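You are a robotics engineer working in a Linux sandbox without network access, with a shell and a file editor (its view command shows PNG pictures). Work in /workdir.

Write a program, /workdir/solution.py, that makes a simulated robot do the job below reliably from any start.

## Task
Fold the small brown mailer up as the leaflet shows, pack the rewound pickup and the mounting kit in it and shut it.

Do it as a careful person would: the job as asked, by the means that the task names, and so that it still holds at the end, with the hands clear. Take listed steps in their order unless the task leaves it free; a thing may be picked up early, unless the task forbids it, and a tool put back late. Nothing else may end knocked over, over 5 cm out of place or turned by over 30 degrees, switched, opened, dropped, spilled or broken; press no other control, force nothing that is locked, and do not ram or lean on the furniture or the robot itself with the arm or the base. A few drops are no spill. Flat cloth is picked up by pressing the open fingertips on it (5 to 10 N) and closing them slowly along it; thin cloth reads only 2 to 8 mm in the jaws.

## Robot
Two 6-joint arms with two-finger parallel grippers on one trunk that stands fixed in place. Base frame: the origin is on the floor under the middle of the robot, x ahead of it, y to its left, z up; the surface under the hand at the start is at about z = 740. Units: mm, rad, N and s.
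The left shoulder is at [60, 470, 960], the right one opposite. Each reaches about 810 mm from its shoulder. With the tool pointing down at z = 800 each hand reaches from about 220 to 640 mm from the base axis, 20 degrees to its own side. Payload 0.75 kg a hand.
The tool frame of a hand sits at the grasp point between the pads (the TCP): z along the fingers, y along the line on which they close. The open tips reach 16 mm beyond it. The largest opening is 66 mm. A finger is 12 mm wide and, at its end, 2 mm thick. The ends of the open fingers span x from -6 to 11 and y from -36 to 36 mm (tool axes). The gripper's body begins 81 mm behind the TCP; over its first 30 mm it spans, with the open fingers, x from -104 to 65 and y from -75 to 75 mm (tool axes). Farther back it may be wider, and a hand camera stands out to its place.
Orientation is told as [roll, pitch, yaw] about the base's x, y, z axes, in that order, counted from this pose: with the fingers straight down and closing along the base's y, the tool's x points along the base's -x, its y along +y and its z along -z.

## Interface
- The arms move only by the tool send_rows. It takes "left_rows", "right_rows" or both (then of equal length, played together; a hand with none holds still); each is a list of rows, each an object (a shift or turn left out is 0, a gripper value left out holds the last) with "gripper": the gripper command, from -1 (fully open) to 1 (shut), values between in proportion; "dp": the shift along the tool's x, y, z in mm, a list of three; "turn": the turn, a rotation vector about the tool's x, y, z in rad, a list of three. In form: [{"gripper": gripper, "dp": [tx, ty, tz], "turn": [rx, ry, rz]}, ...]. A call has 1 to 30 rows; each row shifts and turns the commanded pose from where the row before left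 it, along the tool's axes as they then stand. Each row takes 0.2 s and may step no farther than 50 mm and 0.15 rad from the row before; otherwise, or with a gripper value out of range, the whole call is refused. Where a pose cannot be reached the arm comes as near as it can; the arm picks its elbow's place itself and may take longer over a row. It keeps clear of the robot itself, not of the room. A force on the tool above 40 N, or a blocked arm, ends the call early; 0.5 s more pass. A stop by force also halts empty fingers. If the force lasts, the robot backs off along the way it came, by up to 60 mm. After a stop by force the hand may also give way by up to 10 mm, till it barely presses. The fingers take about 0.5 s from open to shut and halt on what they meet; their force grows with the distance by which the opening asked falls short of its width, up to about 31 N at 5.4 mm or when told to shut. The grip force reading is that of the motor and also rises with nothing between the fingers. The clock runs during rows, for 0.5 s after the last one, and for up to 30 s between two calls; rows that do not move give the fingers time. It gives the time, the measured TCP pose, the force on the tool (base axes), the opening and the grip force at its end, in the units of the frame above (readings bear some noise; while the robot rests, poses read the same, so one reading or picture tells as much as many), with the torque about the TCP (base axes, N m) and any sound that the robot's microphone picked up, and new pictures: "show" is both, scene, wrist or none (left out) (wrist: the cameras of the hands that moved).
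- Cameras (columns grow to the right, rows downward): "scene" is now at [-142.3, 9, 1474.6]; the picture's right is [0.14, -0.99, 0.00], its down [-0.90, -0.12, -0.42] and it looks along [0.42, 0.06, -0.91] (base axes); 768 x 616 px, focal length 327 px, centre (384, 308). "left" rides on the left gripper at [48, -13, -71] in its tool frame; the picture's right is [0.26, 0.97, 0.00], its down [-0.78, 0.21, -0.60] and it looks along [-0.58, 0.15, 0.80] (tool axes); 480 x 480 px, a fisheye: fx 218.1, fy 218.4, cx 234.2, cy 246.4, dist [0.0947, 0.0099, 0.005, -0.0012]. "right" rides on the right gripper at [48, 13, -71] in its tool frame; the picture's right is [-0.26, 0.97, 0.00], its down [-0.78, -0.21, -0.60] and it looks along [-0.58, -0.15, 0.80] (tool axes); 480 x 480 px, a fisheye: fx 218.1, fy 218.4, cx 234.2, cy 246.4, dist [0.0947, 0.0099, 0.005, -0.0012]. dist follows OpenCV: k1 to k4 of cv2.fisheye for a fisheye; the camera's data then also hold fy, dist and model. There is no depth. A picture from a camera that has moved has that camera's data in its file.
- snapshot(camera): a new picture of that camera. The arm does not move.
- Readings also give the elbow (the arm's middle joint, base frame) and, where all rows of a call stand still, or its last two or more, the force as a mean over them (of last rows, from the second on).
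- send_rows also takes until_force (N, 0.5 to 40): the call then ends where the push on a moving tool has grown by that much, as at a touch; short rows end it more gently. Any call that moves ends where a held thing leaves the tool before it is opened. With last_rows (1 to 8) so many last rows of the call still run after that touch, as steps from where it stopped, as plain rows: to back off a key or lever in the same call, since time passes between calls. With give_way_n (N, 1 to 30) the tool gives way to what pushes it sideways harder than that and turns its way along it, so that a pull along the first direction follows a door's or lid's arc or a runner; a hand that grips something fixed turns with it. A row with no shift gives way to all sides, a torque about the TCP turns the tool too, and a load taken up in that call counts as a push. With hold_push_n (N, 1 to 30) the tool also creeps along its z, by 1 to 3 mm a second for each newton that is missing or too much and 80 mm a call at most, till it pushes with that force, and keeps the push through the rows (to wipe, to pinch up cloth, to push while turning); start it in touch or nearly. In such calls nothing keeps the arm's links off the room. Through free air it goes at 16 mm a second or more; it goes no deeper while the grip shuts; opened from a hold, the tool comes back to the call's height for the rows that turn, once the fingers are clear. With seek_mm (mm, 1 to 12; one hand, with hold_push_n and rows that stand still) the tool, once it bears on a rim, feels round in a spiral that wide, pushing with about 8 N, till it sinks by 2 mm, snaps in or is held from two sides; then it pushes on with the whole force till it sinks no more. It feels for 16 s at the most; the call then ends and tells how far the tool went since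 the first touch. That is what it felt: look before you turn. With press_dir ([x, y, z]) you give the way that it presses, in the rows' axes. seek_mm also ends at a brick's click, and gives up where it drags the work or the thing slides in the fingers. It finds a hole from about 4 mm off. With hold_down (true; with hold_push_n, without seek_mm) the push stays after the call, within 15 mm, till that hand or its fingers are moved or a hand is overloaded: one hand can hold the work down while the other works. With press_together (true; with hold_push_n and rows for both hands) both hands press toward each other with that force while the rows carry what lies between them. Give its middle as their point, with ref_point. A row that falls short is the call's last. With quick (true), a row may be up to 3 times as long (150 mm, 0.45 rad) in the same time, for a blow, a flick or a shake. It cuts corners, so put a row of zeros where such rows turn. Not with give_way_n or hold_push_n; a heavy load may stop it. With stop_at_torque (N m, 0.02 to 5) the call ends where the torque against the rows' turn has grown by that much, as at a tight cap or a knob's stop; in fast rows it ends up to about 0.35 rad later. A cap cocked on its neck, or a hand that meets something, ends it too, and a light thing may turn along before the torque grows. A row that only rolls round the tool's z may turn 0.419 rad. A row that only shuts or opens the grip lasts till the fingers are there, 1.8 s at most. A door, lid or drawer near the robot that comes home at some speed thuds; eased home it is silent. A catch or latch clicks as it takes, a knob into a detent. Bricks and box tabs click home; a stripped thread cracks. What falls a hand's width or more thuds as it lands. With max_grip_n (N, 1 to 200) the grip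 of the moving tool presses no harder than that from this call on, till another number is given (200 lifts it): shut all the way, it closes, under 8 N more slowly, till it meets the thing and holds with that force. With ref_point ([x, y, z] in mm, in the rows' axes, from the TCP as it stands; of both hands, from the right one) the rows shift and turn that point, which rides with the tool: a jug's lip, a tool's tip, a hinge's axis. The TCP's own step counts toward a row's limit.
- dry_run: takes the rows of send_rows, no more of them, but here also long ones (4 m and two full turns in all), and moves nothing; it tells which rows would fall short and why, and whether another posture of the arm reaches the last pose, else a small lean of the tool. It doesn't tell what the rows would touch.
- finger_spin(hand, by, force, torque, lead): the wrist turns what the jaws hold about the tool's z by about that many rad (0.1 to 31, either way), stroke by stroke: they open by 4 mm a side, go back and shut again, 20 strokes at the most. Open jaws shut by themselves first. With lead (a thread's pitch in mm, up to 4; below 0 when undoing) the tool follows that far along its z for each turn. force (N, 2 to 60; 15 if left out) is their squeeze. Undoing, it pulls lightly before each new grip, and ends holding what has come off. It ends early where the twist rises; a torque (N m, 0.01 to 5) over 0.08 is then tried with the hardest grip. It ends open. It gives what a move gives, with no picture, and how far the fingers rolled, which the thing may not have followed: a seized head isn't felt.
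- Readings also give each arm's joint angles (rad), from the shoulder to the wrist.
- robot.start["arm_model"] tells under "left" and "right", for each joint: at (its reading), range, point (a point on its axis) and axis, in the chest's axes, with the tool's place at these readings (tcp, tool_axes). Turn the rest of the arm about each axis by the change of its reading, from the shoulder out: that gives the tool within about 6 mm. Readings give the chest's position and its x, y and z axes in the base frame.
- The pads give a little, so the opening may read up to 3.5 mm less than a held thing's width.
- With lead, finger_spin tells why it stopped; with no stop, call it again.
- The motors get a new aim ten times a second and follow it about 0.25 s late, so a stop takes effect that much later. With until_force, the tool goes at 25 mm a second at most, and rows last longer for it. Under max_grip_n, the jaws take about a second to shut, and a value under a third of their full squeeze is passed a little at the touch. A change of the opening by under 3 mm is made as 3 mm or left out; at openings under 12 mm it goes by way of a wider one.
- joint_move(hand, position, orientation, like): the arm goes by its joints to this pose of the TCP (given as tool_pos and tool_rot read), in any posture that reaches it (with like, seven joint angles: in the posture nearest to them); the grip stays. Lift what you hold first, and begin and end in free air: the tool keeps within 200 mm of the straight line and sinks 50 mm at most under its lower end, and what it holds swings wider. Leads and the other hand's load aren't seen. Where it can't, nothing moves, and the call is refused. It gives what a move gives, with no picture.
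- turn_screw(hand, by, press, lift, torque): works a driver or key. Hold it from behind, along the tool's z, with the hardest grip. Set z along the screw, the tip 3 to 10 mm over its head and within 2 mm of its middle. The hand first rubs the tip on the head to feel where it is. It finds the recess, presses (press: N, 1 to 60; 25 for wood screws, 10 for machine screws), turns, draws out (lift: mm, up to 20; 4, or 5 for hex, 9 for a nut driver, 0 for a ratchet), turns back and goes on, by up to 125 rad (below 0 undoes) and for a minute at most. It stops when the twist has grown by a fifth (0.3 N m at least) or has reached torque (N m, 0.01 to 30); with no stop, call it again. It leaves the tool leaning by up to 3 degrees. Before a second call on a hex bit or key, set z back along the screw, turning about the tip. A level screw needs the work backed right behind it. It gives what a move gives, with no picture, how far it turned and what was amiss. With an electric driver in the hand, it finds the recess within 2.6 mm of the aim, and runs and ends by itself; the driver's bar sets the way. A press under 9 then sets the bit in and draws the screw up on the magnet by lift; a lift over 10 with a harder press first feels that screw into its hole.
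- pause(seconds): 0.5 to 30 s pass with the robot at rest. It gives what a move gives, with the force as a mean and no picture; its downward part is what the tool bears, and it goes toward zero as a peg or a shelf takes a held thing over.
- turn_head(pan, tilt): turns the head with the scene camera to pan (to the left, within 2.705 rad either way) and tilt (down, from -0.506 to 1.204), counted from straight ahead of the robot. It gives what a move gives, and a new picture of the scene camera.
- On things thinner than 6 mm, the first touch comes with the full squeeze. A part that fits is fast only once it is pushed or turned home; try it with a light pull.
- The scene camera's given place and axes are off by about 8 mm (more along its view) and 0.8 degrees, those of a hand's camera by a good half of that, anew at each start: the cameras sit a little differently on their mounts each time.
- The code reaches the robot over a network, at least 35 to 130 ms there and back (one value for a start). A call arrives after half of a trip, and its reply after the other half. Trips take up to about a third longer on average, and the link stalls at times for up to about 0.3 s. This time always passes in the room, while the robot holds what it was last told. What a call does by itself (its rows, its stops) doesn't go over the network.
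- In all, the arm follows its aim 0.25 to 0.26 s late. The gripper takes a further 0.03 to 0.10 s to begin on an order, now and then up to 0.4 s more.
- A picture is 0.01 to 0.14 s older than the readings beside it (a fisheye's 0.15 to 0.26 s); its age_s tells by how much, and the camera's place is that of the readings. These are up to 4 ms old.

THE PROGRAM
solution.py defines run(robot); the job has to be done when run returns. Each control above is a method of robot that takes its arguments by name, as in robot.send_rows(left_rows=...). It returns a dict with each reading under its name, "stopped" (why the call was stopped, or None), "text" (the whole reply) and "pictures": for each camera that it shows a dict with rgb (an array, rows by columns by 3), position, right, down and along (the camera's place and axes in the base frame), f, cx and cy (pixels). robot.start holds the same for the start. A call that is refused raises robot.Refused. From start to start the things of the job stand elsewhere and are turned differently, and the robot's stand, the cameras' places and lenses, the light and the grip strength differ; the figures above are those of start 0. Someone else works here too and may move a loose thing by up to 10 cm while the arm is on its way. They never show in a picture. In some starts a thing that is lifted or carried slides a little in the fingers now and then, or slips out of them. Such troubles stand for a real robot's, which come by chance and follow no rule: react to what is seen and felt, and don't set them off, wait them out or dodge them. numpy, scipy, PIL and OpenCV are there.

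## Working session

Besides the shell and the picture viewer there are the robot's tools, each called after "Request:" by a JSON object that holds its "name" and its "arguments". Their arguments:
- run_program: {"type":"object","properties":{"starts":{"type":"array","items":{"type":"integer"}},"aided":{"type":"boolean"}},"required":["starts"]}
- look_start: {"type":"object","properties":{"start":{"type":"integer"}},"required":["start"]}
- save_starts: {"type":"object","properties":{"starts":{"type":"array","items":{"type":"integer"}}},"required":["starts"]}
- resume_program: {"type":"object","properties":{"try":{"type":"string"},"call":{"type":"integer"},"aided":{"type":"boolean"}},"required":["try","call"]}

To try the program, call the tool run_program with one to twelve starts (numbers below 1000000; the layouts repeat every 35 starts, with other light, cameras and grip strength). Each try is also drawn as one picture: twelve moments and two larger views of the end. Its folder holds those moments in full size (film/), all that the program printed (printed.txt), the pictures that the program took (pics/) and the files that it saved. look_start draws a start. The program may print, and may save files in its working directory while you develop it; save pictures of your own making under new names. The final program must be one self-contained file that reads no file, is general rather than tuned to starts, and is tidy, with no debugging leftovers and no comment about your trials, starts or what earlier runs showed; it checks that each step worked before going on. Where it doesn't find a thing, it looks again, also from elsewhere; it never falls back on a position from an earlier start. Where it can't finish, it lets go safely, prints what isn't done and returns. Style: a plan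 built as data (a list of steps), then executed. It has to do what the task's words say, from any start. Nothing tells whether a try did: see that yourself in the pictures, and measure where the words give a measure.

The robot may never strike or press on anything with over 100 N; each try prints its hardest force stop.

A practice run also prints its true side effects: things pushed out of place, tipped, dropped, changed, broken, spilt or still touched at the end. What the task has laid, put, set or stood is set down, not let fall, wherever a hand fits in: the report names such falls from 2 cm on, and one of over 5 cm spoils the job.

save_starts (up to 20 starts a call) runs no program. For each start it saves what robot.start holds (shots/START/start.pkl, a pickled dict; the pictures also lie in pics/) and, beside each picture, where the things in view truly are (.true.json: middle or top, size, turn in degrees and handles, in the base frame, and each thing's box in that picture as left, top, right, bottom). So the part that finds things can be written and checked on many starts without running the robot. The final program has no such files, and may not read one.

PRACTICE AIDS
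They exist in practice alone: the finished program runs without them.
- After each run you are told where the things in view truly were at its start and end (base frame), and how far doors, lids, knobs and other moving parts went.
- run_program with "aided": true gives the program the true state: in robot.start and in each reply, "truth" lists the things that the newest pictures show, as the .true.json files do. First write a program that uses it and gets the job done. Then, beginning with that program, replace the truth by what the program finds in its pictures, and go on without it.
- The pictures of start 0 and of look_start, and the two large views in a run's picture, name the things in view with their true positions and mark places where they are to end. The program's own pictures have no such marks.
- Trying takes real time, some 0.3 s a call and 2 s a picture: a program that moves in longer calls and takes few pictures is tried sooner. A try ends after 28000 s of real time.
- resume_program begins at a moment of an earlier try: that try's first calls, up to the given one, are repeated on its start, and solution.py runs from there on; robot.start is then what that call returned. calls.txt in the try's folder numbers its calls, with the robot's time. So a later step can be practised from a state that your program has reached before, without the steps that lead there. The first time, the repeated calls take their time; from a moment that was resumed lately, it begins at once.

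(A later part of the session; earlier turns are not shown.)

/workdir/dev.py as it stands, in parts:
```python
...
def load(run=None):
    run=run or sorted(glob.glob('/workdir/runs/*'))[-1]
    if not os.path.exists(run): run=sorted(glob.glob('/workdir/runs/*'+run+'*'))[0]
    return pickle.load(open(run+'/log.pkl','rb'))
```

```bash
cd /workdir; cat src/e7.py src/e8.py
```

```text
rad = math.radians
cos = lambda t: math.cos(rad(t))
sin = lambda t: math.sin(rad(t))
OUT, BACK, UP = EX, EY, EZ


def lean(out=0.0, back=0.0):
    """The fingers' direction when the hand leans outward and toward the lid by these angles."""
    a = math.hypot(out, back) + 1e-9
    return -vec(out / a * sin(a), back / a * sin(a), cos(a))


def own(G, hand, v):
    return G.box[:3, :3] @ (np.asarray(v, float) * vec(-SIDE[hand], 1, 1))


def put(G, hand, point, z, x, finger=None, opening=0.0):
    """Tool pose, told in the mailer's frame with X toward the hand's own side."""
    R = aim(own(G, hand, z), own(G, hand, x))
    tip = TIP if finger is None else TIP + EY * np.sign(R[:, 1] @ own(G, hand, finger)) * opening / 2
    return at(R, G.box[:3, 3] + own(G, hand, point), tip)


def moved(T, d):
    return pose(None, d) @ T


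def which(G, hand, d):
    return np.sign(G.arms[hand].goal[:3, 1] @ own(G, hand, d))


def begin(G):
    G.cal7()
    G.look()
    for h in SIDE:
        G.sync(h, at(aim(-EZ, -EY * SIDE[h]), (330, 230 * SIDE[h], 900)))


def slide(G, hand, A, B, z, push=8):
    """A, B: tool poses with the tips on the table's level."""
    G.travel(hand, moved(A, EZ * (z + 40)), grip=-1)
    G.follow(hand, [moved(A, EZ * (z + 10))], step=15)
    G.follow(hand, [moved(A, EZ * (z - 3))], step=5)
    G.follow(hand, [moved(B, EZ * (z - 2))], step=10, push=-EZ * push); G.rep('slide', hand)
    G.follow(hand, [moved(B, EZ * (z + 70))], step=25)


def board(G, y):
    p, k = G.truth['rewound pickup'], G.truth['mounting kit']
    u = unit(vec(*p['centre']) - k['centre']) * vec(1, 1, 0)
    c = vec(*k['centre'][:2], 740) + u * 45
    R = aim(-EZ, u * np.sign(u[1]))
    slide(G, 'right', at(R, c), at(R, (c[0], y, 740)), 8)
    G.look()
    G.say([G.truth[n]['centre'] + [G.truth[n]['yaw']] for n in ('rewound pickup', 'mounting kit')])


def drag(G, x, y, yaw, pin=(103, 80)):
    W = pose(rot(EZ, rad(yaw)), (x, y, 740))
    for _ in range(3):
        G.look()
        if gap(G.box, W)[0] < 10 and gap(G.box, W)[1] < .06:
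            break
        P = lambda h, M, z: at(aim(vec(0, -.55 * SIDE[h], -1), EY * -SIDE[h]), apply(M, (-SIDE[h] * pin[0], pin[1], z)))
        for h in SIDE:
            G.travel(h, P(h, G.box, 30), grip=1)
        G.trace({h: line(G.arms[h].goal, P(h, G.box, 2), 6) for h in SIDE})
        n = len(line(G.box, W, 8, .04))
        G.trace({h: [P(h, blend(G.box, W, (i + 1) / n), 3) for i in range(n)] for h in SIDE}, -EZ * 6); G.rep('drag', 'left')
        G.box = W
        G.trace({h: line(G.arms[h].goal, P(h, W, 50), 20) for h in SIDE})


def ready(G, hand, x=BACK):
    G.travel(hand, put(G, hand, (190, -10, 120), lean(20), x))


def hold(G, hand, X, Y, z, x, opening=0):
    a = G.arms[hand]
    if apply(a.goal, TIP)[2] < 755:
        unhold(G, hand, 15)
    low = 5.5 * abs(put(G, hand, (0, 0, 0), z, x)[2, 0])
    P = lambda h: put(G, hand, (X, Y, h + low), z, x)
    G.travel(hand, moved(P(10), own(G, hand, -z * 25)), grip=jaws(opening))
    G.follow(hand, [P(10), P(2)], step=6)
    G.relax(hand, -EZ * 20); G.rep('hold', hand)
    G.need(apply(a.now(), TIP)[2] < 740 + 8 + low, 'hold')


def unhold(G, hand, far=70):
    a = G.arms[hand]
    G.follow(hand, [moved(a.goal, EZ * 10), moved(a.goal, EZ * 10 - a.goal[:3, 2] * far)], step=20)


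JAW = 42


def scoop(G, hand, panel, edge, d, x, r, top, press=11, clear=5, done=None):
    """The outer finger presses on a flat panel's edge and takes it up along its arc by friction."""
    a, d = G.arms[hand], unit(vec(*d, 0))
    P = lambda p, o=JAW: put(G, hand, vec(*edge, 0) + p, d * sin(4) - UP * cos(4), x, -d, o)
    arc = lambda t, less: d * r + (UP * sin(t) - d * cos(t)) * (r - less)
    for attempt in range(5):
        G.look()
        if done() if done else G.angles[panel] > .3 * (top - 11):
            return
        wide = 66
        G.travel(hand, P(UP * 25 - d * clear, wide), grip=jaws(wide))
        f = which(G, hand, -d)
        G.follow(hand, [P(UP * 10 - d * clear, wide), P(UP * -2 - d * clear, wide)], step=4)
        G.relax(hand, -EZ * 4); G.rep('down', hand, f)
        G.play({}, {hand: jaws(JAW)}, rest=1)
        G.follow(hand, [P(arc(0, press) - UP * 2)], step=6)
        s, backs = 0.0, []
        while s < r * rad(top):
            s += min(3 + s / 6, 10)
            t = math.degrees(s / r)
            G.follow(hand, [P(arc(t, np.interp(t, [20, 70], [press, press / 2])))], step=4)
            backs.append((a.now()[:3, 3] - a.goal[:3, 3]) @ own(G, hand, UP * sin(t) - d * cos(t)))
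            if t < 30 and backs[-1] < 2.5 and not G.dry:
                break
        G.say('      pushed back', *['%.0f' % b for b in backs]); G.rep('lifted', hand, f)
        G.follow(hand, [P(arc(t, -12)), P(arc(t, -12) + UP * 15)], step=8); G.rep('let go', hand, f)
        G.expect(**{panel: .55 * (t - 11)})
    G.need(False, 'scoop')


def ear_grip(G, hand, s, t, deep=11, L=47):
    """Tool pose astride the ear of the back (s=1) or front wall, which is raised by t."""
    u, w = vec(0, s * cos(t), sin(t)), -lean(L)
    e = unit(w - u * (u @ w))
    return put(G, hand, vec(80, s * 51.5, 1.5) + e * 35 + u * 24 - w * deep, -w, u)


def lift_ear(G, hand, wall):
    s = 1 if wall == 'back' else -1
    scoop(G, hand, '%s %s ear' % (hand, wall), (126, 76 * s), (-1, 0), -BACK, 46, 75)


def fold_wall(G, hand, wall, to=178):
    a, s = G.arms[hand], 1 if wall == 'back' else -1
    G.look()
    P = lambda t, deep=11: ear_grip(G, hand, s, t, deep)
    G.travel(hand, moved(P(0, -35), EZ * 10), grip=jaws(26))
    G.follow(hand, [P(0, -22), P(0)], step=8); G.rep('astride', hand)
    G.play({}, {hand: 1}, rest=3); G.rep('pinch', hand)
    for ts in (np.linspace(5, 45, 6), np.linspace(52, 90, 6), np.linspace(97, 125, 4), np.linspace(130, to, 6)):
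        G.follow(hand, [P(t) for t in ts], step=6); G.rep('over', hand)
    G.wait(10)
    G.follow(hand, [P(t) for t in np.linspace(to, 88, 8)], step=6); G.rep('back', hand)
    G.play({}, {hand: jaws(30)}, rest=1); G.rep('open', hand)
    G.follow(hand, [P(88, -60)], step=20); G.rep('off', hand)
    G.expect(**{wall: 88, '%s %s ear' % (hand, wall): -5})
    G.look()


def sweep_ear(G, hand, wall, to=143):
    s, name = 1 if wall == 'back' else -1, '%s %s ear' % (hand, wall)
    G.look()
    t = G.angles[wall]

    def P(phi, up=0.0):
        t1 = np.interp(phi, [10, 50, 110, 140], [t, t + 5, t + 5, t - 2])
        u, inward = vec(0, s * cos(t1), sin(t1)), vec(0, -s * sin(t1), cos(t1))
        e, m = OUT * cos(phi) + inward * sin(phi), OUT * sin(phi) - inward * cos(phi)
        front = np.interp(phi, [30, 130], [0, 17]) if s > 0 else 0
        return put(G, hand, vec(80, s * 51.5, 1.5 + up) + u * 13 + e * 35 + m * (2.5 + 4.5 * abs(cos(phi))), lean(45, -front), BACK)
    phi = G.angles[name] - 28
    back = lambda T, d: moved(T, -T[:3, 2] * d)
    G.travel(hand, back(P(phi), 50), grip=1)
    G.follow(hand, [P(phi)], step=12); G.rep('behind', hand)
    for ps in (np.linspace(phi, 60, 7)[1:], np.linspace(72, to, 7)):
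        G.follow(hand, [P(p) for p in ps], step=8); G.rep('sweep', hand)
    G.wait(10)
    G.follow(hand, [P(p) for p in np.linspace(to, 70, 6)] + [back(P(70), 70)], step=15); G.rep('off', hand)
    G.expect(**{name: 87})


def prop_wall(G, hand, wall):
    G.look()
    t = G.angles[wall]
    if wall == 'front':
        P = lambda t, off: put(G, hand, (66, -51.5 - 42 * cos(t) - off, 42), lean(45, -5), BACK)
    else:
        P = lambda t, off: put(G, hand, (104, 51.5 + 112 * cos(t) + off, 112), lean(45), BACK)
    back = lambda T, d: moved(T, -T[:3, 2] * d)
    G.travel(hand, back(P(t, 24), 50), grip=1)
    G.follow(hand, [P(t, 24), P(96, 8)], step=8); G.rep('prop', hand)
    G.wait(3)
    G.follow(hand, [P(90, 24), back(P(90, 24), 50)], step=12); G.rep('off', hand)
    G.expect(**{wall: 88})


def lift_side(G, hand):
    scoop(G, hand, hand + ' inner', (205.7, -22), (-1, 0), BACK, 60, 75, done=lambda: sum(G.angles[hand + k] for k in (' outer', ' top', ' inner')) > 18)


def side_point(a, b, c, rho, off):
    """A point off the inner wall's outer face, for the angles of the side's three creases."""
    d = lambda t: vec(cos(t), 0, sin(t))
    return vec(83.2, 0, 1.5) + d(a) * 59.1 + d(a + b) * 6.7 + d(a + b + c) * rho + d(a + b + c - 90) * off


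def roll_side(G, hand):
    G.look()
    a0, b0, c0 = (G.angles[hand + k] for k in (' outer', ' top', ' inner'))
    P = lambda X, z, out, front, o=0.0: put(G, hand, (X, front / 5, z), lean(out, -front), -BACK, -OUT, o)
    X0, _, z0 = side_point(a0, b0, c0, 59, 0)
    X0, z0 = X0 + 6, max(z0 - 25, 7)
    G.travel(hand, P(X0 + 30, z0 + 40, 47, 0), grip=1)
    G.follow(hand, [P(X0, z0, 47, 0)]); G.rep('before', hand)
    G.follow(hand, [P(185, 13, 47, 0), P(152, 19, 47, 0)], step=7); G.rep('up', hand)
    G.follow(hand, [P(141, 42, 45, 0), P(119, 63, 38, 0)], step=7); G.rep('up', hand)
    wide = 34
    a = G.arms[hand]
    for X, z, out, front, o in ((96, 71, 28, 0, 14), (80, 72, 22, 5, 28), (71, 68, 20, 8, 28), (68, 60, 17, 11, 25), (68, 52, 14, 14, 24), (67, 44, 8, 20, 24), (65, 24, 0, 26, 24)):
        G.follow(hand, [P(X, z, out, front, o)], step=5, grip=jaws(o), ramp=True); G.rep('roll', hand, which(G, hand, -OUT))
        G.need(gap(G.arms[hand].now(), G.arms[hand].goal)[0] < 16)
    z = apply(a.now(), TIP)[2] - 740
    G.follow(hand, [P(73, z + 4, 0, 26, 12)], step=1, grip=1, ramp=True, rest=3); G.rep('shut', hand)
    G.need(a.opening < 11, 'squeeze')
    out = own(G, hand, OUT) * 10
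    G.follow(hand, [P(75, z + 2, -4, 26, 24)], step=2, grip=jaws(24), ramp=True, push=out); G.rep('lean', hand)
    G.follow(hand, [P(75, 6, -4, 26, 24)], step=3, push=out); G.rep('drag', hand)
    G.follow(hand, [P(67, 12, 0, 26, 24), P(67, 85, 0, 26, 24)], step=10); G.rep('off', hand)
    G.expect(**{hand + k: 90 for k in (' outer', ' top', ' inner')})


def hold_wall(G, hand):
    G.look()
    P = lambda h: put(G, hand, (65, -12, 54 + h), lean(48), -BACK, -OUT, 46)
    G.travel(hand, P(32), grip=jaws(46))
    G.follow(hand, [P(12), P(-2)], step=6)
    G.relax(hand, -EZ * 20); G.rep('hold', hand, which(G, hand, -OUT))


BASE, FLAP = (69, 0, lean(49), OUT, 30), (134, 0, lean(44), OUT, 60)
STEPS = [(begin,), (board, -330), (drag, 308, 20, -90), (ready, 'left', -BACK), (hold, 'right', 69, 15, lean(47), OUT, 60),
         (lift_ear, 'left', 'back'), (hold, 'right', *FLAP), (fold_wall, 'left', 'back'), (unhold, 'right'), (drag, 385, 15, -90, (150, 0)), (ready, 'left', -BACK),
         (hold, 'right', 69, -27, lean(47), OUT, 46), (lift_ear, 'left', 'front'), (hold, 'right', *FLAP), (fold_wall, 'left', 'front'),
         (ready, 'left', BACK), (sweep_ear, 'left', 'front'), (sweep_ear, 'left', 'back'), (prop_wall, 'left', 'back'), (prop_wall, 'left', 'front'), (hold, 'right', *BASE), (ready, 'left', BACK), (lift_side, 'left'), (roll_side, 'left'), (hold_wall, 'left'), (unhold, 'right'),
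         (ready, 'right', BACK), (sweep_ear, 'right', 'front'), (sweep_ear, 'right', 'back'), (lift_side, 'right'), (roll_side, 'right'), (hold_wall, 'right')
         ]
```

```bash
cd /workdir; ls runs | tail -5; cat runs/047*/out.txt | cut -c1-190; echo; ./o 190; ls runs/047*; cat tr.py pics.py
```

```text
044_start7
045_start7
046_start7
047_start7
048_start7
-- 23 roll_side ['left'] from call 164 t 324.3
167 before  l at -207 0 8 err -2 0 0 F -4 -8 7 op 0/23 | back=86 front=87 lbe=84 lfe=80 li=30 rbe=-12 rfe=-13 | 385 8 -91  
168 up      l at -154 0 20 err -2 0 1 F -4 -4 -1 op 0/23 | li=51 lo=6 lt=9 | 385 8 -91  li/-3
169 up      l at -122 1 64 err -3 1 1 F -2 1 -8 op 0/23 | li=40 lo=51 | 385 8 -91  li/-0
170 roll    l at -98 1 71 err -2 1 0 F -9 -10 4 op 14/0 | lbe=87 lfe=86 lo=74 | 385 8 -91  li/-0
171 roll    l at -81 1 72 err -1 0 -0 F -5 -3 -1 op 28/0 | li=48 lo=85 | 385 8 -91  li/-0
172 roll    l at -73 2 70 err -2 0 2 F -12 -11 6 op 28/0 | lbe=90 lfe=90 li=52 lo=90 lt=15 | 386 8 -91  li/-0
173 roll    l at -67 3 65 err 1 1 5 F -11 -10 8 op 25/0 | lbe=94 li=58 lt=40 | 386 8 -91  li/-0
174 roll    l at -65 4 59 err 3 1 6 F -7 -6 8 op 25/0 | lbe=90 lt=62 | 386 8 -91  li/-0
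175 roll    l at -63 5 49 err 3 1 5 F -9 -6 6 op 25/1 | lo=87 lt=79 | 386 8 -91  lo/+0 li/-0
176 roll    l at -62 4 28 err 3 -1 4 F -9 -6 5 op 25/0 | front=83 li=68 lt=91 | 386 8 -91  lo/+2 lt/+2 li/-0
177 shut    l at -79 4 29 err -0 -1 -3 F 13 8 -11 op 8/21 | li=111 lo=90 lt=69 | 385 8 -91 1 lo/+0 lt/+3 li/-2
178 lean    l at -88 5 30 err -4 2 -1 F -1 -6 4 op 26/4 |  | 387 11 -92  li/-0
179 drag    l at -88 7 10 err -4 4 3 F 3 -3 8 op 26/3 | li=101 lt=79 | 387 11 -92  li/-0
180 off     l at -77 2 85 err 0 -1 0 F -0 -1 -9 op 24/0 |  | 387 11 -92  
-- 24 ready ['left', array([1., 0., 0.])] from call 180 t 355.1
-- 25 hold_wall ['left'] from call 181 t 359.8
185 hold    l at -80 -13 63 err -1 -0 -2 F 4 7 15 op 37/0 |  | 387 11 -92  lo/+0 lt/+0 li/+0
-- 26 unhold ['right'] from call 185 t 364.2
-- 27 ready ['right', array([0., 1., 0.])] from call 186 t 366.0
-- 28 sweep_ear ['right', 'front'] from call 187 t 369.3
   ?? sweep_ear:787 r:PLATE 25
   ?? sweep_ear:788 r:PLATE 25
192 behind  r at 105 -81 12 err 1 -1 1 F 9 -5 6 op 0/24 | rfe=-9 | 387 13 -92  PLATE25
193 sweep   r at 104 -26 14 err 0 -2 -1 F 8 -9 6 op 0/24 | front=87 rfe=58 | 387 13 -92  rfe/-0
194 sweep   r at 58 -26 19 err 1 2 0 F 8 -4 1 op 0/24 | front=83 rfe=130 | 387 13 -92  rfe/+0
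196 off     r at 146 -20 65 err -1 1 0 F -8 9 -8 op 0/24 | rfe=78 | 387 13 -92  
-- 29 sweep_ear ['right', 'back'] from call 196 t 407.0
199 behind  r at 103 80 12 err 1 0 -0 F 7 -11 7 op 0/25 |  | 387 13 -92  rw/rail
200 sweep   r at 102 25 15 err 1 2 0 F -6 12 -9 op 0/24 | rbe=51 | 387 13 -92  rbe/-1
201 sweep   r at 55 25 16 err -0 -2 -1 F 11 -9 6 op 0/24 | back=82 rbe=143 | 387 13 -92  
203 off     r at 143 12 63 err -2 -0 -0 F -7 10 -8 op 0/24 | rbe=86 | 387 13 -92  
-- 30 lift_side ['right'] from call 203 t 428.7
209 down    r at 212 -22 -1 err 0 0 -0 F 2 -2 2 op 66/0 |  | 387 13 -92  ro/-0 rt/-0
      pushed back 7 7 6 7 6 6 5 5 4 1 1 1
223 lifted  r at 159 -22 54 err 3 1 0 F 13 -9 2 op 42/1 | ri=63 rt=14 | 387 14 -92  ri/+0
224 let go  r at 159 -22 87 err -0 1 1 F 1 -1 -9 op 42/0 | ri=29 rt=-1 | 387 14 -92  
-- 31 roll_side ['right'] from call 225 t 463.6
228 before  r at 208 -2 8 err 1 -2 1 F 5 -9 7 op 0/23 |  | 387 14 -92  
229 up      r at 153 -1 19 err 0 -1 0 F 7 -9 6 op 0/22 | ri=51 ro=7 rt=8 | 387 14 -92  ri/+3
230 up      r at 119 1 62 err 0 1 -1 F 4 -1 -7 op 0/22 | ri=35 ro=56 rt=5 | 387 14 -92  ri/+0
231 roll    r at 96 -0 71 err 0 -0 -0 F 9 -10 2 op 14/0 | ro=77 | 387 14 -92  ri/+0
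232 roll    r at 80 1 73 err -0 -0 1 F 11 -9 5 op 28/0 | rbe=89 ro=90 | 387 14 -92  ri/+0
233 roll    r at 73 1 70 err 2 -0 2 F 16 -11 7 op 28/0 | rbe=105 ri=50 rt=14 | 387 14 -92  ri/+0
234 roll    r at 67 4 65 err -2 1 5 F 14 -9 8 op 24/0 | ri=54 rt=38 | 387 14 -92  ri/+0
235 roll    r at 65 3 59 err -3 1 7 F 11 -7 7 op 25/1 | rbe=90 rt=64 | 387 14 -92  ri/+0
236 roll    r at 63 4 51 err -4 -0 7 F 12 -7 4 op 25/1 | ri=60 ro=86 rt=74 | 387 14 -92  ro/-0 rt/-1 ri/+0
237 roll    r at 61 4 29 err -4 -1 4 F 12 -7 5 op 25/0 | ri=73 rt=86 | 387 14 -92  ro/-2 rt/-2 ri/+0 rfe/-2
238 shut    r at 79 4 30 err 0 -1 -3 F -16 8 -10 op 8/20 | ri=110 ro=90 rt=70 | 387 13 -92 1 ro/-3 rt/-3 ri/+0 rbe/-0 rfe/-2
239 lean    r at 74 4 27 err 14 5 -4 F 14 -8 4 op 24/1 | ri=94 | 391 -13 -90  ro/-3 rt/-3 ri/-3 rfe/-2
FAILED blank moved

-- 24 hold_wall ['left'] from call 180 t 355.1
184 hold    l at -63 -0 50 err 0 -1 -3 F 6 5 15 op 49/6 | back=85 front=83 lbe=89 lfe=90 li=100 lo=90 lt=79 rbe=-12 rfe=-13 | 379 14 -87  lt/-1 li/-1
-- 25 unhold ['right'] from call 184 t 361.4
   !! 185  ['heard: click']
-- 26 ready ['right', v] from call 185 t 363.2
-- 27 sweep_ear ['right', 'front'] from call 186 t 366.4
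191 behind  r at 119 -78 14 err 0 -2 0 F 8 -7 7 op 0/24 | back=88 front=88 | 376 33 -88  
FAILED blank moved
calls.txt
film
film.png
log.pkl
out.txt
pics
printed.txt
solution.py
import pickle,glob,sys,math
L=pickle.load(open(sorted(glob.glob('/workdir/runs/*'+sys.argv[1]+'*'))[0]+'/log.pkl','rb'))
side=sys.argv[3] if len(sys.argv)>3 else 'left'
for d in L:
    if d.get('truth') and d['n']>=int(sys.argv[2]):
        t={x['name'][19:]:x.get('now') for x in d['truth']}
        try: a,b,c=t[side+' outer wall'],t[side+' wall top'],t[side+' inner wall']
        except KeyError: continue
        r=math.radians
        X=83.2+59.1*math.cos(r(a))+6.7*math.cos(r(a+b))+60*math.cos(r(a+b+c)); z=1.5+59.1*math.sin(r(a))+6.7*math.sin(r(a+b))+60*math.sin(r(a+b+c))
        print(d['n'],d.get(side+'_opening'),a,b,c,'tab X %.1f z %.1f'%(X,z),t.get(side+' front ear'),t.get(side+' back ear'),t.get('front wall'),t.get('back wall'))
exec(open('/workdir/dev.py').read())
import sys
L=load(sys.argv[1] if sys.argv[1]!='-' else None);ims=[]
S=int(sys.argv[3]) if len(sys.argv)>3 else 400
for i,d in enumerate(L):
    for c,p in d.get('pics',{}).items():
        im=p['rgb']
        if c=='scene':
            u=View(p).project([350,190,790]).astype(int);im=im[max(u[1]-130,0):max(u[1]-130,0)+240,u[0]-120:u[0]+120]
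        im=cv2.resize(im,(S,S),interpolation=cv2.INTER_AREA if c!='scene' else cv2.INTER_CUBIC).copy()
        cv2.putText(im,'%d %s %s'%(d.get('n',i+1),c[0],d['tag']),(3,16),0,.55,(0,255,255),2);ims.append(im)
a,b=(sys.argv[2].split(':') if len(sys.argv)>2 else ('',''))
ims=ims[int(a or 0):int(b or 999)]
save('a',grid(ims,max(1,min(len(ims),1700//S))))
```

View /workdir/start0/pics/000_scene.png

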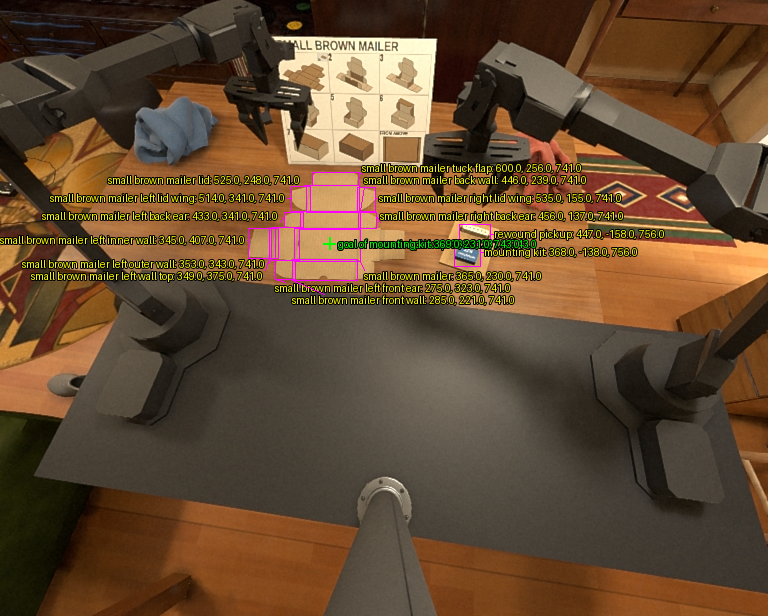

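```bash
cd /workdir; ls runs/048*/film runs/048*/pics; python3 pics.py 048 0:9 500; python3 -c "
import pickle
L=pickle.load(open('runs/048_start7/log.pkl','rb'))
print(L[4]['text'][:3000])"
```

```text
runs/048_start7/film:
00_324s.png
01_324s.png
02_342s.png
03_342s.png
04_355s.png
05_355s.png
06_366s.png
07_366s.png
08_385s.png
09_385s.png
10_386s.png
11_386s.png

runs/048_start7/pics:
225_scene.json
225_scene.png
231_scene.json
231_scene.png
236_scene.json
236_scene.png
237_left.json
237_left.png
238_right.json
238_right.pngTraceback (most recent call last):
  File "<string>", line 4, in <module>
    print(L[4]['text'][:3000])
          ~~~~^^^^^^^^
KeyError: 'text'
```

View /workdir/runs/048_start7/film.png

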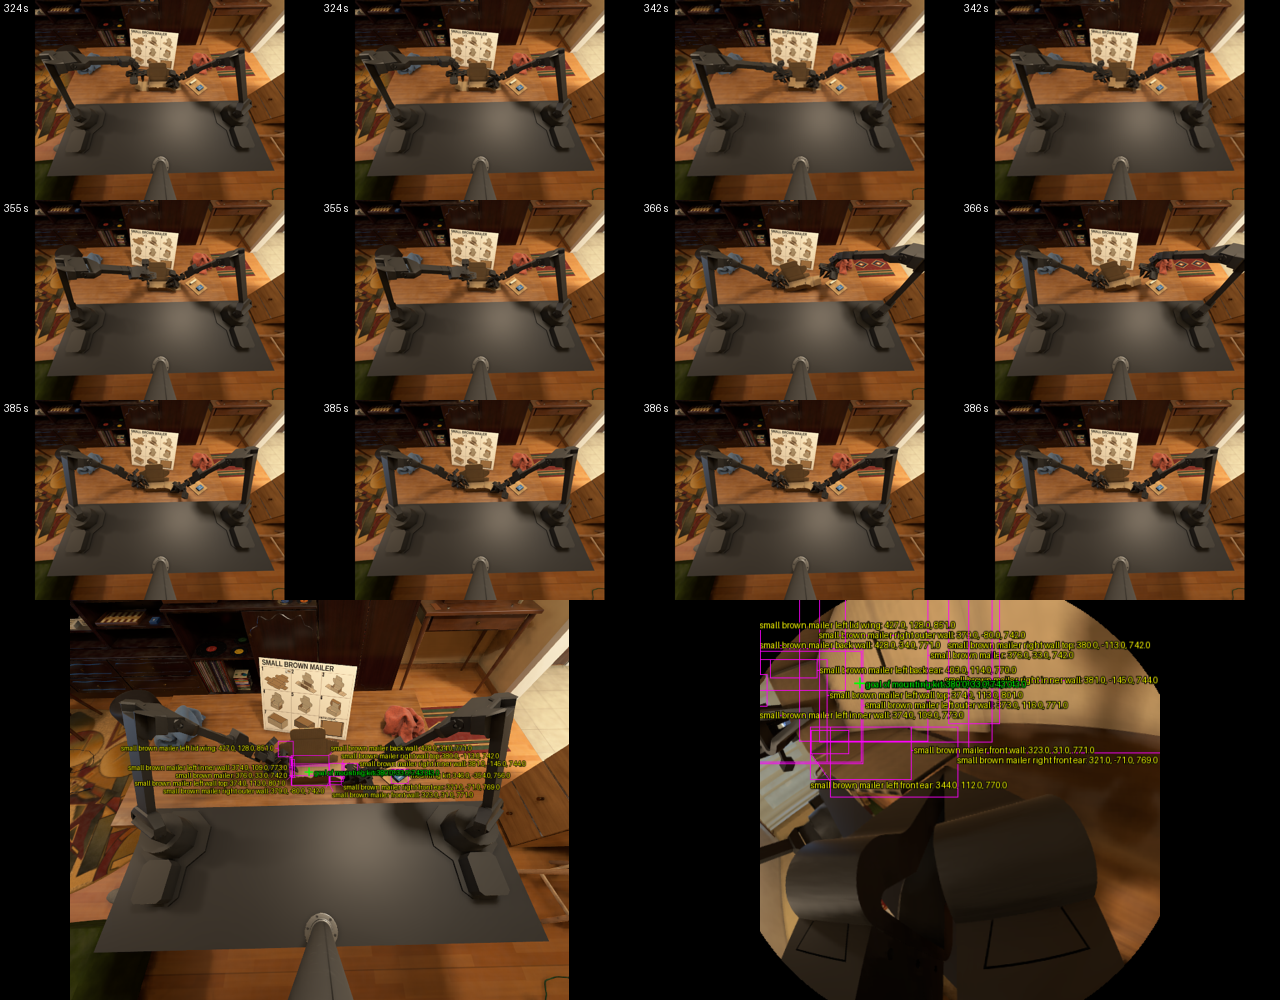

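```bash
cd /workdir; for r in 043 044 045 046; do echo == $r; cut -c1-150 runs/$r*/out.txt | tail -n +2 | grep -v " roll \| up  \| before" | head -24; done; cat src/e9.py
```

```text
== 043
186 astride l at -82 3 23 err -2 0 -1 F 2 1 6 op 26/0 | back=85 front=84 lbe=90 lfe=90 li=109 lo=90 lt=70 rbe=-12 rfe=-13 | 386 7 -91  
187 shut5   l at -79 4 18 err 1 1 6 F -10 -8 10 op 10/4 |  | 386 7 -91  lo/+0 lt/+3 li/-0
188 down    l at -79 4 13 err 1 1 7 F -7 -3 9 op 10/4 |  | 386 7 -91  lo/+0 lt/+3 li/-0
190 open    l at -79 4 12 err 0 -0 -1 F 6 6 -2 op 26/0 |  | 386 7 -91  
192 shut    l at -80 4 21 err 0 1 1 F -4 -6 7 op 8/31 |  | 386 7 -91  lo/+0 lt/+3 li/-3
193 open    l at -79 5 21 err 1 2 1 F -2 -4 3 op 26/0 |  | 386 7 -91  
196 above   l at -80 2 67 err -2 -1 -1 F -3 -0 4 op 0/22 |  | 386 7 -91  lt/-0 li/-0
197 press   l at -79 2 65 err -1 -1 3 F -5 -4 11 op 0/23 |  | 386 7 -91  lo/+0 lt/-0 li/-0
198 press   l at -79 3 65 err -1 -0 3 F -15 -10 20 op 0/23 |  | 386 7 -91  lo/+0 lt/-0 li/-0
199 press   l at -79 3 65 err -1 -0 3 F -13 -9 27 op 0/23 |  | 386 7 -91  lo/+0 lt/-0 li/-0
200 off     l at -80 3 92 err -0 0 2 F -0 -1 -8 op 0/23 | lbe=84 lfe=81 li=65 lo=52 lt=48 | 386 7 -91  
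== 044
186 astride l at -82 3 17 err -2 0 -1 F 2 2 5 op 26/0 | back=85 front=84 lbe=90 lfe=90 li=109 lo=90 lt=70 rbe=-12 rfe=-13 | 386 7 -91  
187 shut6   l at -80 3 16 err 0 -0 -2 F -1 -2 3 op 9/13 |  | 386 8 -91  lo/+0 lt/+3 li/-4
188 shut9   l at -80 3 16 err 0 -0 -2 F -1 -1 3 op 9/13 |  | 386 8 -91  lo/+0 lt/+3 li/-4
189 shut12  l at -80 3 16 err 0 -0 -2 F -1 -1 2 op 9/13 |  | 386 8 -91  lo/+0 lt/+3 li/-4
190 shut15  l at -80 3 16 err -0 -0 -2 F 2 2 2 op 8/22 |  | 386 8 -91  lo/+0 lt/+3 li/-4
191 shut18  l at -80 3 16 err -0 -0 -2 F 2 1 4 op 8/22 |  | 386 8 -91  lo/+0 lt/+3 li/-4
192 shut22  l at -80 3 16 err -0 -0 -2 F 3 3 4 op 8/22 |  | 386 8 -91  lo/+0 lt/+3 li/-4
193 shut26  l at -80 3 16 err 0 -0 -2 F 7 4 5 op 8/24 |  | 386 8 -91  lo/+0 lt/+3 li/-4
194 shut200 l at -80 3 16 err 0 -0 -2 F 6 3 4 op 8/24 |  | 386 8 -91  lo/+0 lt/+3 li/-4
195 down    l at -80 3 16 err -0 -1 -2 F -5 -0 5 op 8/23 |  | 386 8 -91  lo/+0 lt/+3 li/-4
197 open    l at -80 3 16 err -0 -0 -0 F 6 4 -1 op 26/0 |  | 386 8 -91  
== 045
191 view    r at -64 -21 35 err -0 -1 -1 F 13 -8 5 op 7/0 | back=85 front=84 lbe=84 lfe=81 li=62 lo=51 lt=48 rbe=-12 rfe=-13 | 385 5 -92  
== 046
186 astride l at -68 2 35 err -1 -1 -1 F 0 -0 5 op 40/0 | back=85 front=84 lbe=90 lfe=90 li=109 lo=90 lt=70 rbe=-12 rfe=-13 | 386 7 -91  
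187 push4   l at -74 3 34 err -1 -1 -2 F 19 7 -9 op 41/3 |  | 385 8 -91 1 li/-0
188 push9   l at -75 4 34 err -2 -1 -2 F 9 0 -10 op 41/5 |  | 385 8 -91 1 li/-0
189 push14  l at -74 3 34 err -6 2 -2 F 15 5 -9 op 41/4 |  | 387 13 -92 1 li/-0
190 push14  l at -76 5 29 err -8 4 1 F 5 -3 8 op 41/3 | li=104 lt=76 | 387 14 -92  li/-0
191 push14  l at -75 6 22 err -8 5 2 F 5 -4 8 op 41/3 |  | 387 14 -92  li/-0
192 push14  l at -76 6 15 err -9 4 3 F 5 -3 9 op 41/5 | li=101 lt=79 | 387 14 -92  li/-0
193 push14  l at -75 7 6 err -8 5 2 F 2 -6 8 op 41/4 |  | 387 14 -92  base/-0 li/-0
   !! 194  ['heard: click']
194 push8   l at -76 7 5 err -8 5 5 F -8 -9 14 op 39/0 | back=88 front=88 | 387 14 -92  base/-0 lid/d405 li/-0 lw/d405
196 off     l at -79 -0 87 err 1 -1 1 F -1 -0 -8 op 40/0 |  | 387 14 -92  


def dwell(G, hand):
    a, name = G.arms[hand], hand + ' back ear'
    now = lambda: G.truth[name]['now']
    scoop(G, hand, name, (126, 78), (-1, 0), -BACK, 46, 70)
    P = lambda X, z: put(G, hand, (X, 81, z), lean(), -BACK)
    G.follow(hand, [P(100, 55), P(100, 10)], grip=-1)
    G.follow(hand, [P(92, 16)], step=5)
    out = []
    for wait in (0, 0, 0, 0, 3, 10, 30, 0):
        G.follow(hand, [P(80, 20)], step=20, grip=1)
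        if wait:
            G.take(G.robot.pause(seconds=wait))
        top = now()
        G.follow(hand, [P(92, 16)], step=20, grip=-1)
        G.play({}, {hand: -1}, rest=2)
        out.append('%d: %.1f>%.1f' % (wait, top, now()))
    G.take(G.robot.pause(seconds=20))
    G.say(*out, 'later', now())
    G.follow(hand, [P(92, 70)], step=20)
    E = lambda t: put(G, hand, (80 + 30 * cos(t) - 6 * sin(t), 81, 3 + 30 * sin(t) + 6 * cos(t)), lean(-10), -BACK)
    G.follow(hand, [P(70, 70), P(70, 35)], step=20, grip=1)
    for t, wait in ((40, 0), (20, 0), (-6, 0), (-6, 10)):
        G.follow(hand, [E(k) for k in np.linspace(80, t, 5)], step=20)
        if wait:
            G.take(G.robot.pause(seconds=wait))
        low = now()
        G.follow(hand, [E(k) for k in np.linspace(t, 95, 4)], step=20)
        G.say('back to', low, wait, 'rest', now())


STEPS = STEPS[:5] + [(dwell, 'left')]
```

```bash
cd /workdir; python3 -c "
import pickle,numpy as np
np.set_printoptions(precision=1,suppress=True)
for r,a,b in (('048',181,192),('047',183,187),('047',236,240)):
  L=pickle.load(open('runs/%s_start7/log.pkl'%r,'rb'))
  for d in L:
    if 'cmd' in d and a<=d['n']<=b:
        t=[x for x in d.get('truth',[]) if x['name']=='small brown mailer']
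        tip=lambda T:T[:3,3]+16*T[:3,2]
        print(d['n'],tip(d['now']['left']),tip(d['goal']['left']),d['left_contact_force'],d['left_opening'],tip(d['now']['right']),d['right_contact_force'],t and (t[0]['centre'],t[0]['yaw']))
"
```

```text
182 [375.9  94.6 807.5] [377.2  92.2 808.9] [2.2, -1.4, 5.4] 46.4 [383.1 -57.6 748.7] [-0.8, 1.2, 18.7] ([379.0, 14.0, 742.0], -87.0)
183 [376.4  92.9 775. ] [377.2  92.2 774.9] [-6.9, 6.1, 6.3] 46.4 [383.1 -57.6 748.7] [-0.5, 1.3, 20.1] ([379.0, 14.0, 741.0], -87.0)
184 [375.8  92.9 772. ] [376.4  92.9 775. ] [4.9, -5.3, 14.9] 48.6 [383.1 -57.5 748.7] [-0.4, 1.0, 20.0] ([379.0, 14.0, 741.0], -87.0)
185 [370.2  97.3 759.9] [376.4  92.9 775. ] [3.9, -2.8, 5.7] 46.8 [ 381.9 -108.9  804.5] [10.1, 7.3, -8.5] ([379.0, 17.0, 763.0], -87.0)
186 [369.7  98.4 758.8] [376.4  92.9 775. ] [2.4, -1.4, 7.0] 46.1 [ 369.9 -177.3  860.9] [-0.9, -1.4, -9.6] ([378.0, 18.0, 766.0], -87.0)
188 [369.7  98.4 758.7] [376.4  92.9 775. ] [2.2, -1.8, 6.2] 45.7 [ 325.8 -139.8  830.7] [3.9, 2.2, 4.3] ([378.0, 18.0, 766.0], -87.0)
189 [369.7  98.4 758.7] [376.4  92.9 775. ] [1.9, -2.1, 6.3] 45.7 [ 305.9 -122.7  804.9] [3.6, 0.7, 4.4] ([378.0, 18.0, 766.0], -87.0)
190 [369.7  98.4 758.7] [376.4  92.9 775. ] [0.9, -2.3, 6.5] 45.7 [ 305.3 -124.   788.1] [3.3, 2.0, 4.2] ([378.0, 18.0, 765.0], -87.0)
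191 [369.7  98.4 758.7] [376.4  92.9 775. ] [1.3, -1.6, 6.5] 45.7 [301.8 -88.7 753.8] [-6.4, -8.7, 6.8] ([376.0, 33.0, 742.0], -88.0)
183 [377.5 108.4 834. ] [379.7 106.4 835.7] [0.4, 2.2, 4.4] 36.4 [383.9 -58.3 748.9] [0.2, 0.1, 20.7] ([387.0, 11.0, 741.0], -92.0)
184 [377.   90.1 805.2] [379.1  88.7 806. ] [-3.6, 3.9, 4.2] 36.4 [383.9 -58.3 748.9] [0.1, 0.1, 19.7] ([387.0, 11.0, 741.0], -92.0)
185 [376.7  91.5 803.3] [377.   90.1 805.2] [7.0, -4.3, 15.4] 36.7 [383.9 -58.3 748.9] [-0.2, 0.4, 19.9] ([387.0, 11.0, 741.0], -92.0)
186 [376.6  92.  803. ] [377.   90.1 805.2] [4.6, -2.8, 18.0] 36.4 [ 382.1 -110.2  804.7] [10.4, 7.3, -8.8] ([387.0, 11.0, 742.0], -92.0)
187 [376.3  92.2 803.1] [377.   90.1 805.2] [4.3, -2.4, 17.2] 36.7 [ 369.9 -179.   860.6] [-1.0, -1.6, -8.4] ([387.0, 11.0, 742.0], -92.0)
236 [376.7  95.2 801.4] [377.   90.1 805.2] [-0.6, 2.6, 16.5] 36.4 [388.8 -61.3 788.8] [-7.0, -11.4, 4.2] ([387.0, 14.0, 741.0], -92.0)
237 [376.7  95.2 801.4] [377.   90.1 805.2] [0.7, 2.7, 17.2] 36.4 [389.5 -59.4 768.4] [-7.0, -12.0, 5.1] ([387.0, 14.0, 741.0], -92.0)
238 [376.7  95.3 801.4] [377.   90.1 805.2] [0.2, 3.3, 18.1] 36.4 [389.1 -65.6 769.7] [8.5, 15.5, -10.5] ([387.0, 13.0, 742.0], -92.0)
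239 [370.5  99.5 786.5] [377.   90.1 805.2] [2.1, 0.1, 3.9] 36.4 [394.5 -87.1 766.9] [-7.8, -13.7, 4.4] ([391.0, -13.0, 741.0], -90.0)
```

```bash
cd /workdir; python3 tr.py 046 186; echo; python3 tr.py 047 175 | head -12; python3 tr.py 047 234 | head; echo; python3 tr.py 048 180; python3 - <<'E'
import json
for t in json.load(open('/workdir/shots/7/pics/000_scene.true.json'))['things']:
    print({k:v for k,v in t.items() if k not in('box',)})
E
```

```text
186 39.6 89.8 69.5 108.8 tab X 75.1 z 3.0 89.5 89.5 83.6 85.0
187 40.7 89.8 69.4 109.4 tab X 75.7 z 3.0 89.5 89.5 83.6 85.0
188 41.0 89.9 69.6 110.5 tab X 77.0 z 2.9 89.5 89.5 83.6 85.0
189 41.0 89.9 69.8 110.3 tab X 77.0 z 2.9 89.5 89.5 None 85.0
190 40.7 89.7 75.9 104.4 tab X 77.0 z 2.3 89.4 89.4 None 85.0
191 40.7 89.7 77.8 102.5 tab X 77.0 z 2.0 89.4 89.4 None 85.0
192 41.0 89.6 78.9 101.4 tab X 76.9 z 1.9 89.4 89.4 None 85.0
193 40.7 89.6 80.1 100.3 tab X 77.0 z 1.8 89.4 89.4 83.6 85.0
194 39.2 89.7 80.2 100.1 tab X 76.9 z 1.8 89.5 89.5 87.9 87.9
195 39.2 89.7 80.2 100.1 tab X 76.9 z 1.8 89.5 89.5 88.1 88.1
196 39.6 89.6 79.4 99.8 tab X 75.8 z 1.9 89.4 89.4 None None
197 None 89.6 79.4 99.8 tab X 75.8 z 1.9 89.4 89.4 None None
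198 None 89.6 79.4 99.8 tab X 75.8 z 1.9 89.4 89.4 None None
199 None 89.6 79.4 99.8 tab X 75.8 z 1.9 89.4 89.4 None None

175 24.8 87.1 79.1 58.0 tab X 36.7 z 20.3 88.9 89.0 None 85.0
176 24.8 88.8 90.7 68.3 tab X 55.1 z 5.1 89.2 89.3 83.4 85.0
177 8.3 90.0 68.7 111.3 tab X 77.0 z 3.0 89.5 89.5 83.4 85.0
178 25.9 89.8 69.4 109.4 tab X 75.7 z 3.0 89.5 89.5 None 85.0
179 25.6 89.7 79.2 101.2 tab X 77.0 z 1.9 89.4 89.4 83.4 85.0
180 24.5 89.6 78.7 100.5 tab X 75.8 z 2.0 89.4 89.4 None 85.0
183 36.4 89.6 78.7 100.5 tab X 75.8 z 2.0 89.4 89.4 None 85.0
184 36.4 89.6 78.7 100.5 tab X 75.8 z 2.0 89.4 89.4 None 85.0
185 36.7 89.6 78.7 100.5 tab X 75.8 z 2.0 89.4 89.4 None 85.0
186 36.4 89.6 78.7 100.5 tab X 75.8 z 2.0 89.4 89.4 None None
187 36.7 89.6 78.7 100.5 tab X 75.8 z 2.0 89.4 89.4 83.4 85.0
188 None 89.6 78.7 100.5 tab X 75.8 z 2.0 89.4 89.4 83.4 85.0
234 36.4 90.4 78.2 101.0 tab X 75.8 z 1.9 90.1 90.1 None None
235 36.4 90.4 78.2 101.0 tab X 75.8 z 1.9 90.1 90.1 82.5 None
236 36.4 90.4 78.2 101.0 tab X 75.8 z 1.9 90.1 90.1 82.5 None
237 36.4 90.4 78.2 101.0 tab X 75.8 z 1.9 90.0 90.1 82.5 82.5
238 36.4 90.4 78.2 101.0 tab X 75.8 z 1.9 90.1 90.1 82.6 None
239 36.4 89.6 78.2 101.0 tab X 75.8 z 2.0 89.4 89.4 82.6 82.6
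240 None 89.6 78.2 101.0 tab X 75.8 z 2.0 89.4 89.4 82.6 82.6
241 None 89.6 78.2 101.0 tab X 75.8 z 2.0 89.4 89.4 82.6 82.6
242 None 89.6 78.2 101.0 tab X 75.8 z 2.0 None 89.4 82.6 82.6

181 None 89.6 78.7 100.5 tab X 75.8 z 2.0 89.4 89.4 None 85.0
182 46.4 89.6 78.6 100.6 tab X 75.8 z 2.0 89.6 89.4 None 85.0
183 46.4 89.6 78.4 100.8 tab X 75.8 z 2.0 89.6 89.4 None 85.0
184 48.6 89.6 79.2 100.0 tab X 75.8 z 1.9 89.5 89.4 None 85.0
185 46.8 89.6 81.7 97.6 tab X 75.8 z 1.6 89.4 89.4 87.4 None
186 46.1 89.6 81.7 97.6 tab X 75.8 z 1.6 89.4 89.4 87.9 87.9
187 None 89.6 81.7 97.6 tab X 75.8 z 1.6 89.4 89.4 87.9 87.9
188 45.7 89.6 81.7 97.6 tab X 75.8 z 1.6 89.4 89.4 88.0 88.0
189 45.7 89.6 81.7 97.6 tab X 75.8 z 1.6 89.4 89.4 88.1 88.1
190 45.7 89.6 81.7 97.6 tab X 75.8 z 1.6 89.4 89.4 88.2 88.2
191 45.7 89.6 81.7 97.6 tab X 75.8 z 1.6 89.4 89.4 88.2 88.2
192 None 89.6 81.7 97.6 tab X 75.8 z 1.6 89.4 89.4 88.2 88.2
193 None 89.6 81.7 97.6 tab X 75.8 z 1.6 89.4 89.4 88.2 88.2
194 None 89.6 81.7 97.6 tab X 75.8 z 1.6 89.4 89.4 88.2 88.2
{'name': 'small brown mailer', 'centre': [302.0, 68.0, 741.0], 'size': [166.0, 103.0, 3.0], 'yaw': -88.0, 'tilt': 0, 'foot_top_z': [740.0, 743.0]}
{'name': 'rewound pickup', 'centre': [410.0, -174.0, 756.0], 'size': [84.0, 22.0, 17.0], 'yaw': 130.0, 'tilt': 0, 'foot_top_z': [748.0, 765.0]}
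{'name': 'small brown mailer inside', 'top': [306.0, 68.0, 743.0], 'size': [122.0, 76.0], 'yaw': -88.0}
{'name': 'mounting kit', 'centre': [347.0, -226.0, 756.0], 'size': [56.0, 40.0, 16.0], 'yaw': 130.0, 'tilt': 0, 'foot_top_z': [748.0, 764.0]}
{'name': 'small brown mailer back wall', 'centre': [383.0, 71.0, 741.0], 'moves': 'turns', 'axis': [0.04, -1.0, 0.0], 'pivot': [354.0, 70.0, 741.0], 'now': -0.0, 'shut_open': [90.0, 0.0]}
{'name': 'small brown mailer left back ear', 'centre': [378.0, 173.0, 741.0], 'handles': [[374.0, 190.0, 741.0]], 'moves': 'turns', 'axis': [1.0, 0.04, 0.0], 'pivot': [381.0, 151.0, 741.0], 'now': 0.0, 'shut_open': [90.0, 0.0]}
{'name': 'small brown mailer left outer wall', 'centre': [298.0, 181.0, 741.0], 'moves': 'turns', 'axis': [1.0, 0.04, 0.0], 'pivot': [299.0, 151.0, 741.0], 'now': -0.0, 'shut_open': [90.0, 0.0]}
{'name': 'small brown mailer front wall', 'centre': [222.0, 65.0, 741.0], 'moves': 'turns', 'axis': [-0.04, 1.0, 0.0], 'pivot': [251.0, 66.0, 741.0], 'now': 0.0, 'shut_open': [90.0, 0.0]}
{'name': 'small brown mailer left wall top', 'centre': [297.0, 214.0, 741.0], 'moves': 'turns', 'axis': [1.0, 0.04, 0.0], 'pivot': [297.0, 210.0, 741.0], 'now': -0.0, 'shut_open': [90.0, 0.0]}
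{'name': 'small brown mailer left front ear', 'centre': [219.0, 168.0, 741.0], 'handles': [[222.0, 185.0, 741.0]], 'moves': 'turns', 'axis': [1.0, 0.04, 0.0], 'pivot': [218.0, 145.0, 741.0], 'now': -0.0, 'shut_open': [90.0, 0.0]}
{'name': 'small brown mailer lid', 'centre': [463.0, 74.0, 741.0], 'moves': 'turns', 'axis': [0.04, -1.0, 0.0], 'pivot': [413.0, 72.0, 741.0], 'now': -0.0, 'shut_open': [90.0, 0.0]}
{'name': 'small brown mailer right back ear', 'centre': [385.0, -31.0, 741.0], 'handles': [[382.0, -48.0, 741.0]], 'moves': 'turns', 'axis': [-1.0, -0.04, 0.0], 'pivot': [387.0, -9.0, 741.0], 'now': 0.0, 'shut_open': [90.0, 0.0]}
{'name': 'small brown mailer left lid wing', 'centre': [459.0, 167.0, 741.0], 'handles': [[469.0, 188.0, 741.0]], 'moves': 'turns', 'axis': [1.0, 0.04, 0.0], 'pivot': [458.0, 146.0, 741.0], 'now': 0.0, 'shut_open': [90.0, 0.0]}
{'name': 'small brown mailer left inner wall', 'centre': [296.0, 246.0, 741.0], 'handles': [[295.0, 267.0, 741.0]], 'moves': 'turns', 'axis': [1.0, 0.04, 0.0], 'pivot': [297.0, 217.0, 741.0], 'now': -0.0, 'shut_open': [90.0, 0.0]}
{'name': 'small brown mailer right outer wall', 'centre': [306.0, -45.0, 741.0], 'moves': 'turns', 'axis': [-1.0, -0.04, 0.0], 'pivot': [305.0, -15.0, 741.0], 'now': -0.0, 'shut_open': [90.0, 0.0]}
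{'name': 'small brown mailer right front ear', 'centre': [226.0, -37.0, 741.0], 'handles': [[231.0, -54.0, 741.0]], 'moves': 'turns', 'axis': [-1.0, -0.04, 0.0], 'pivot': [223.0, -15.0, 741.0], 'now': -0.0, 'shut_open': [90.0, 0.0]}
```

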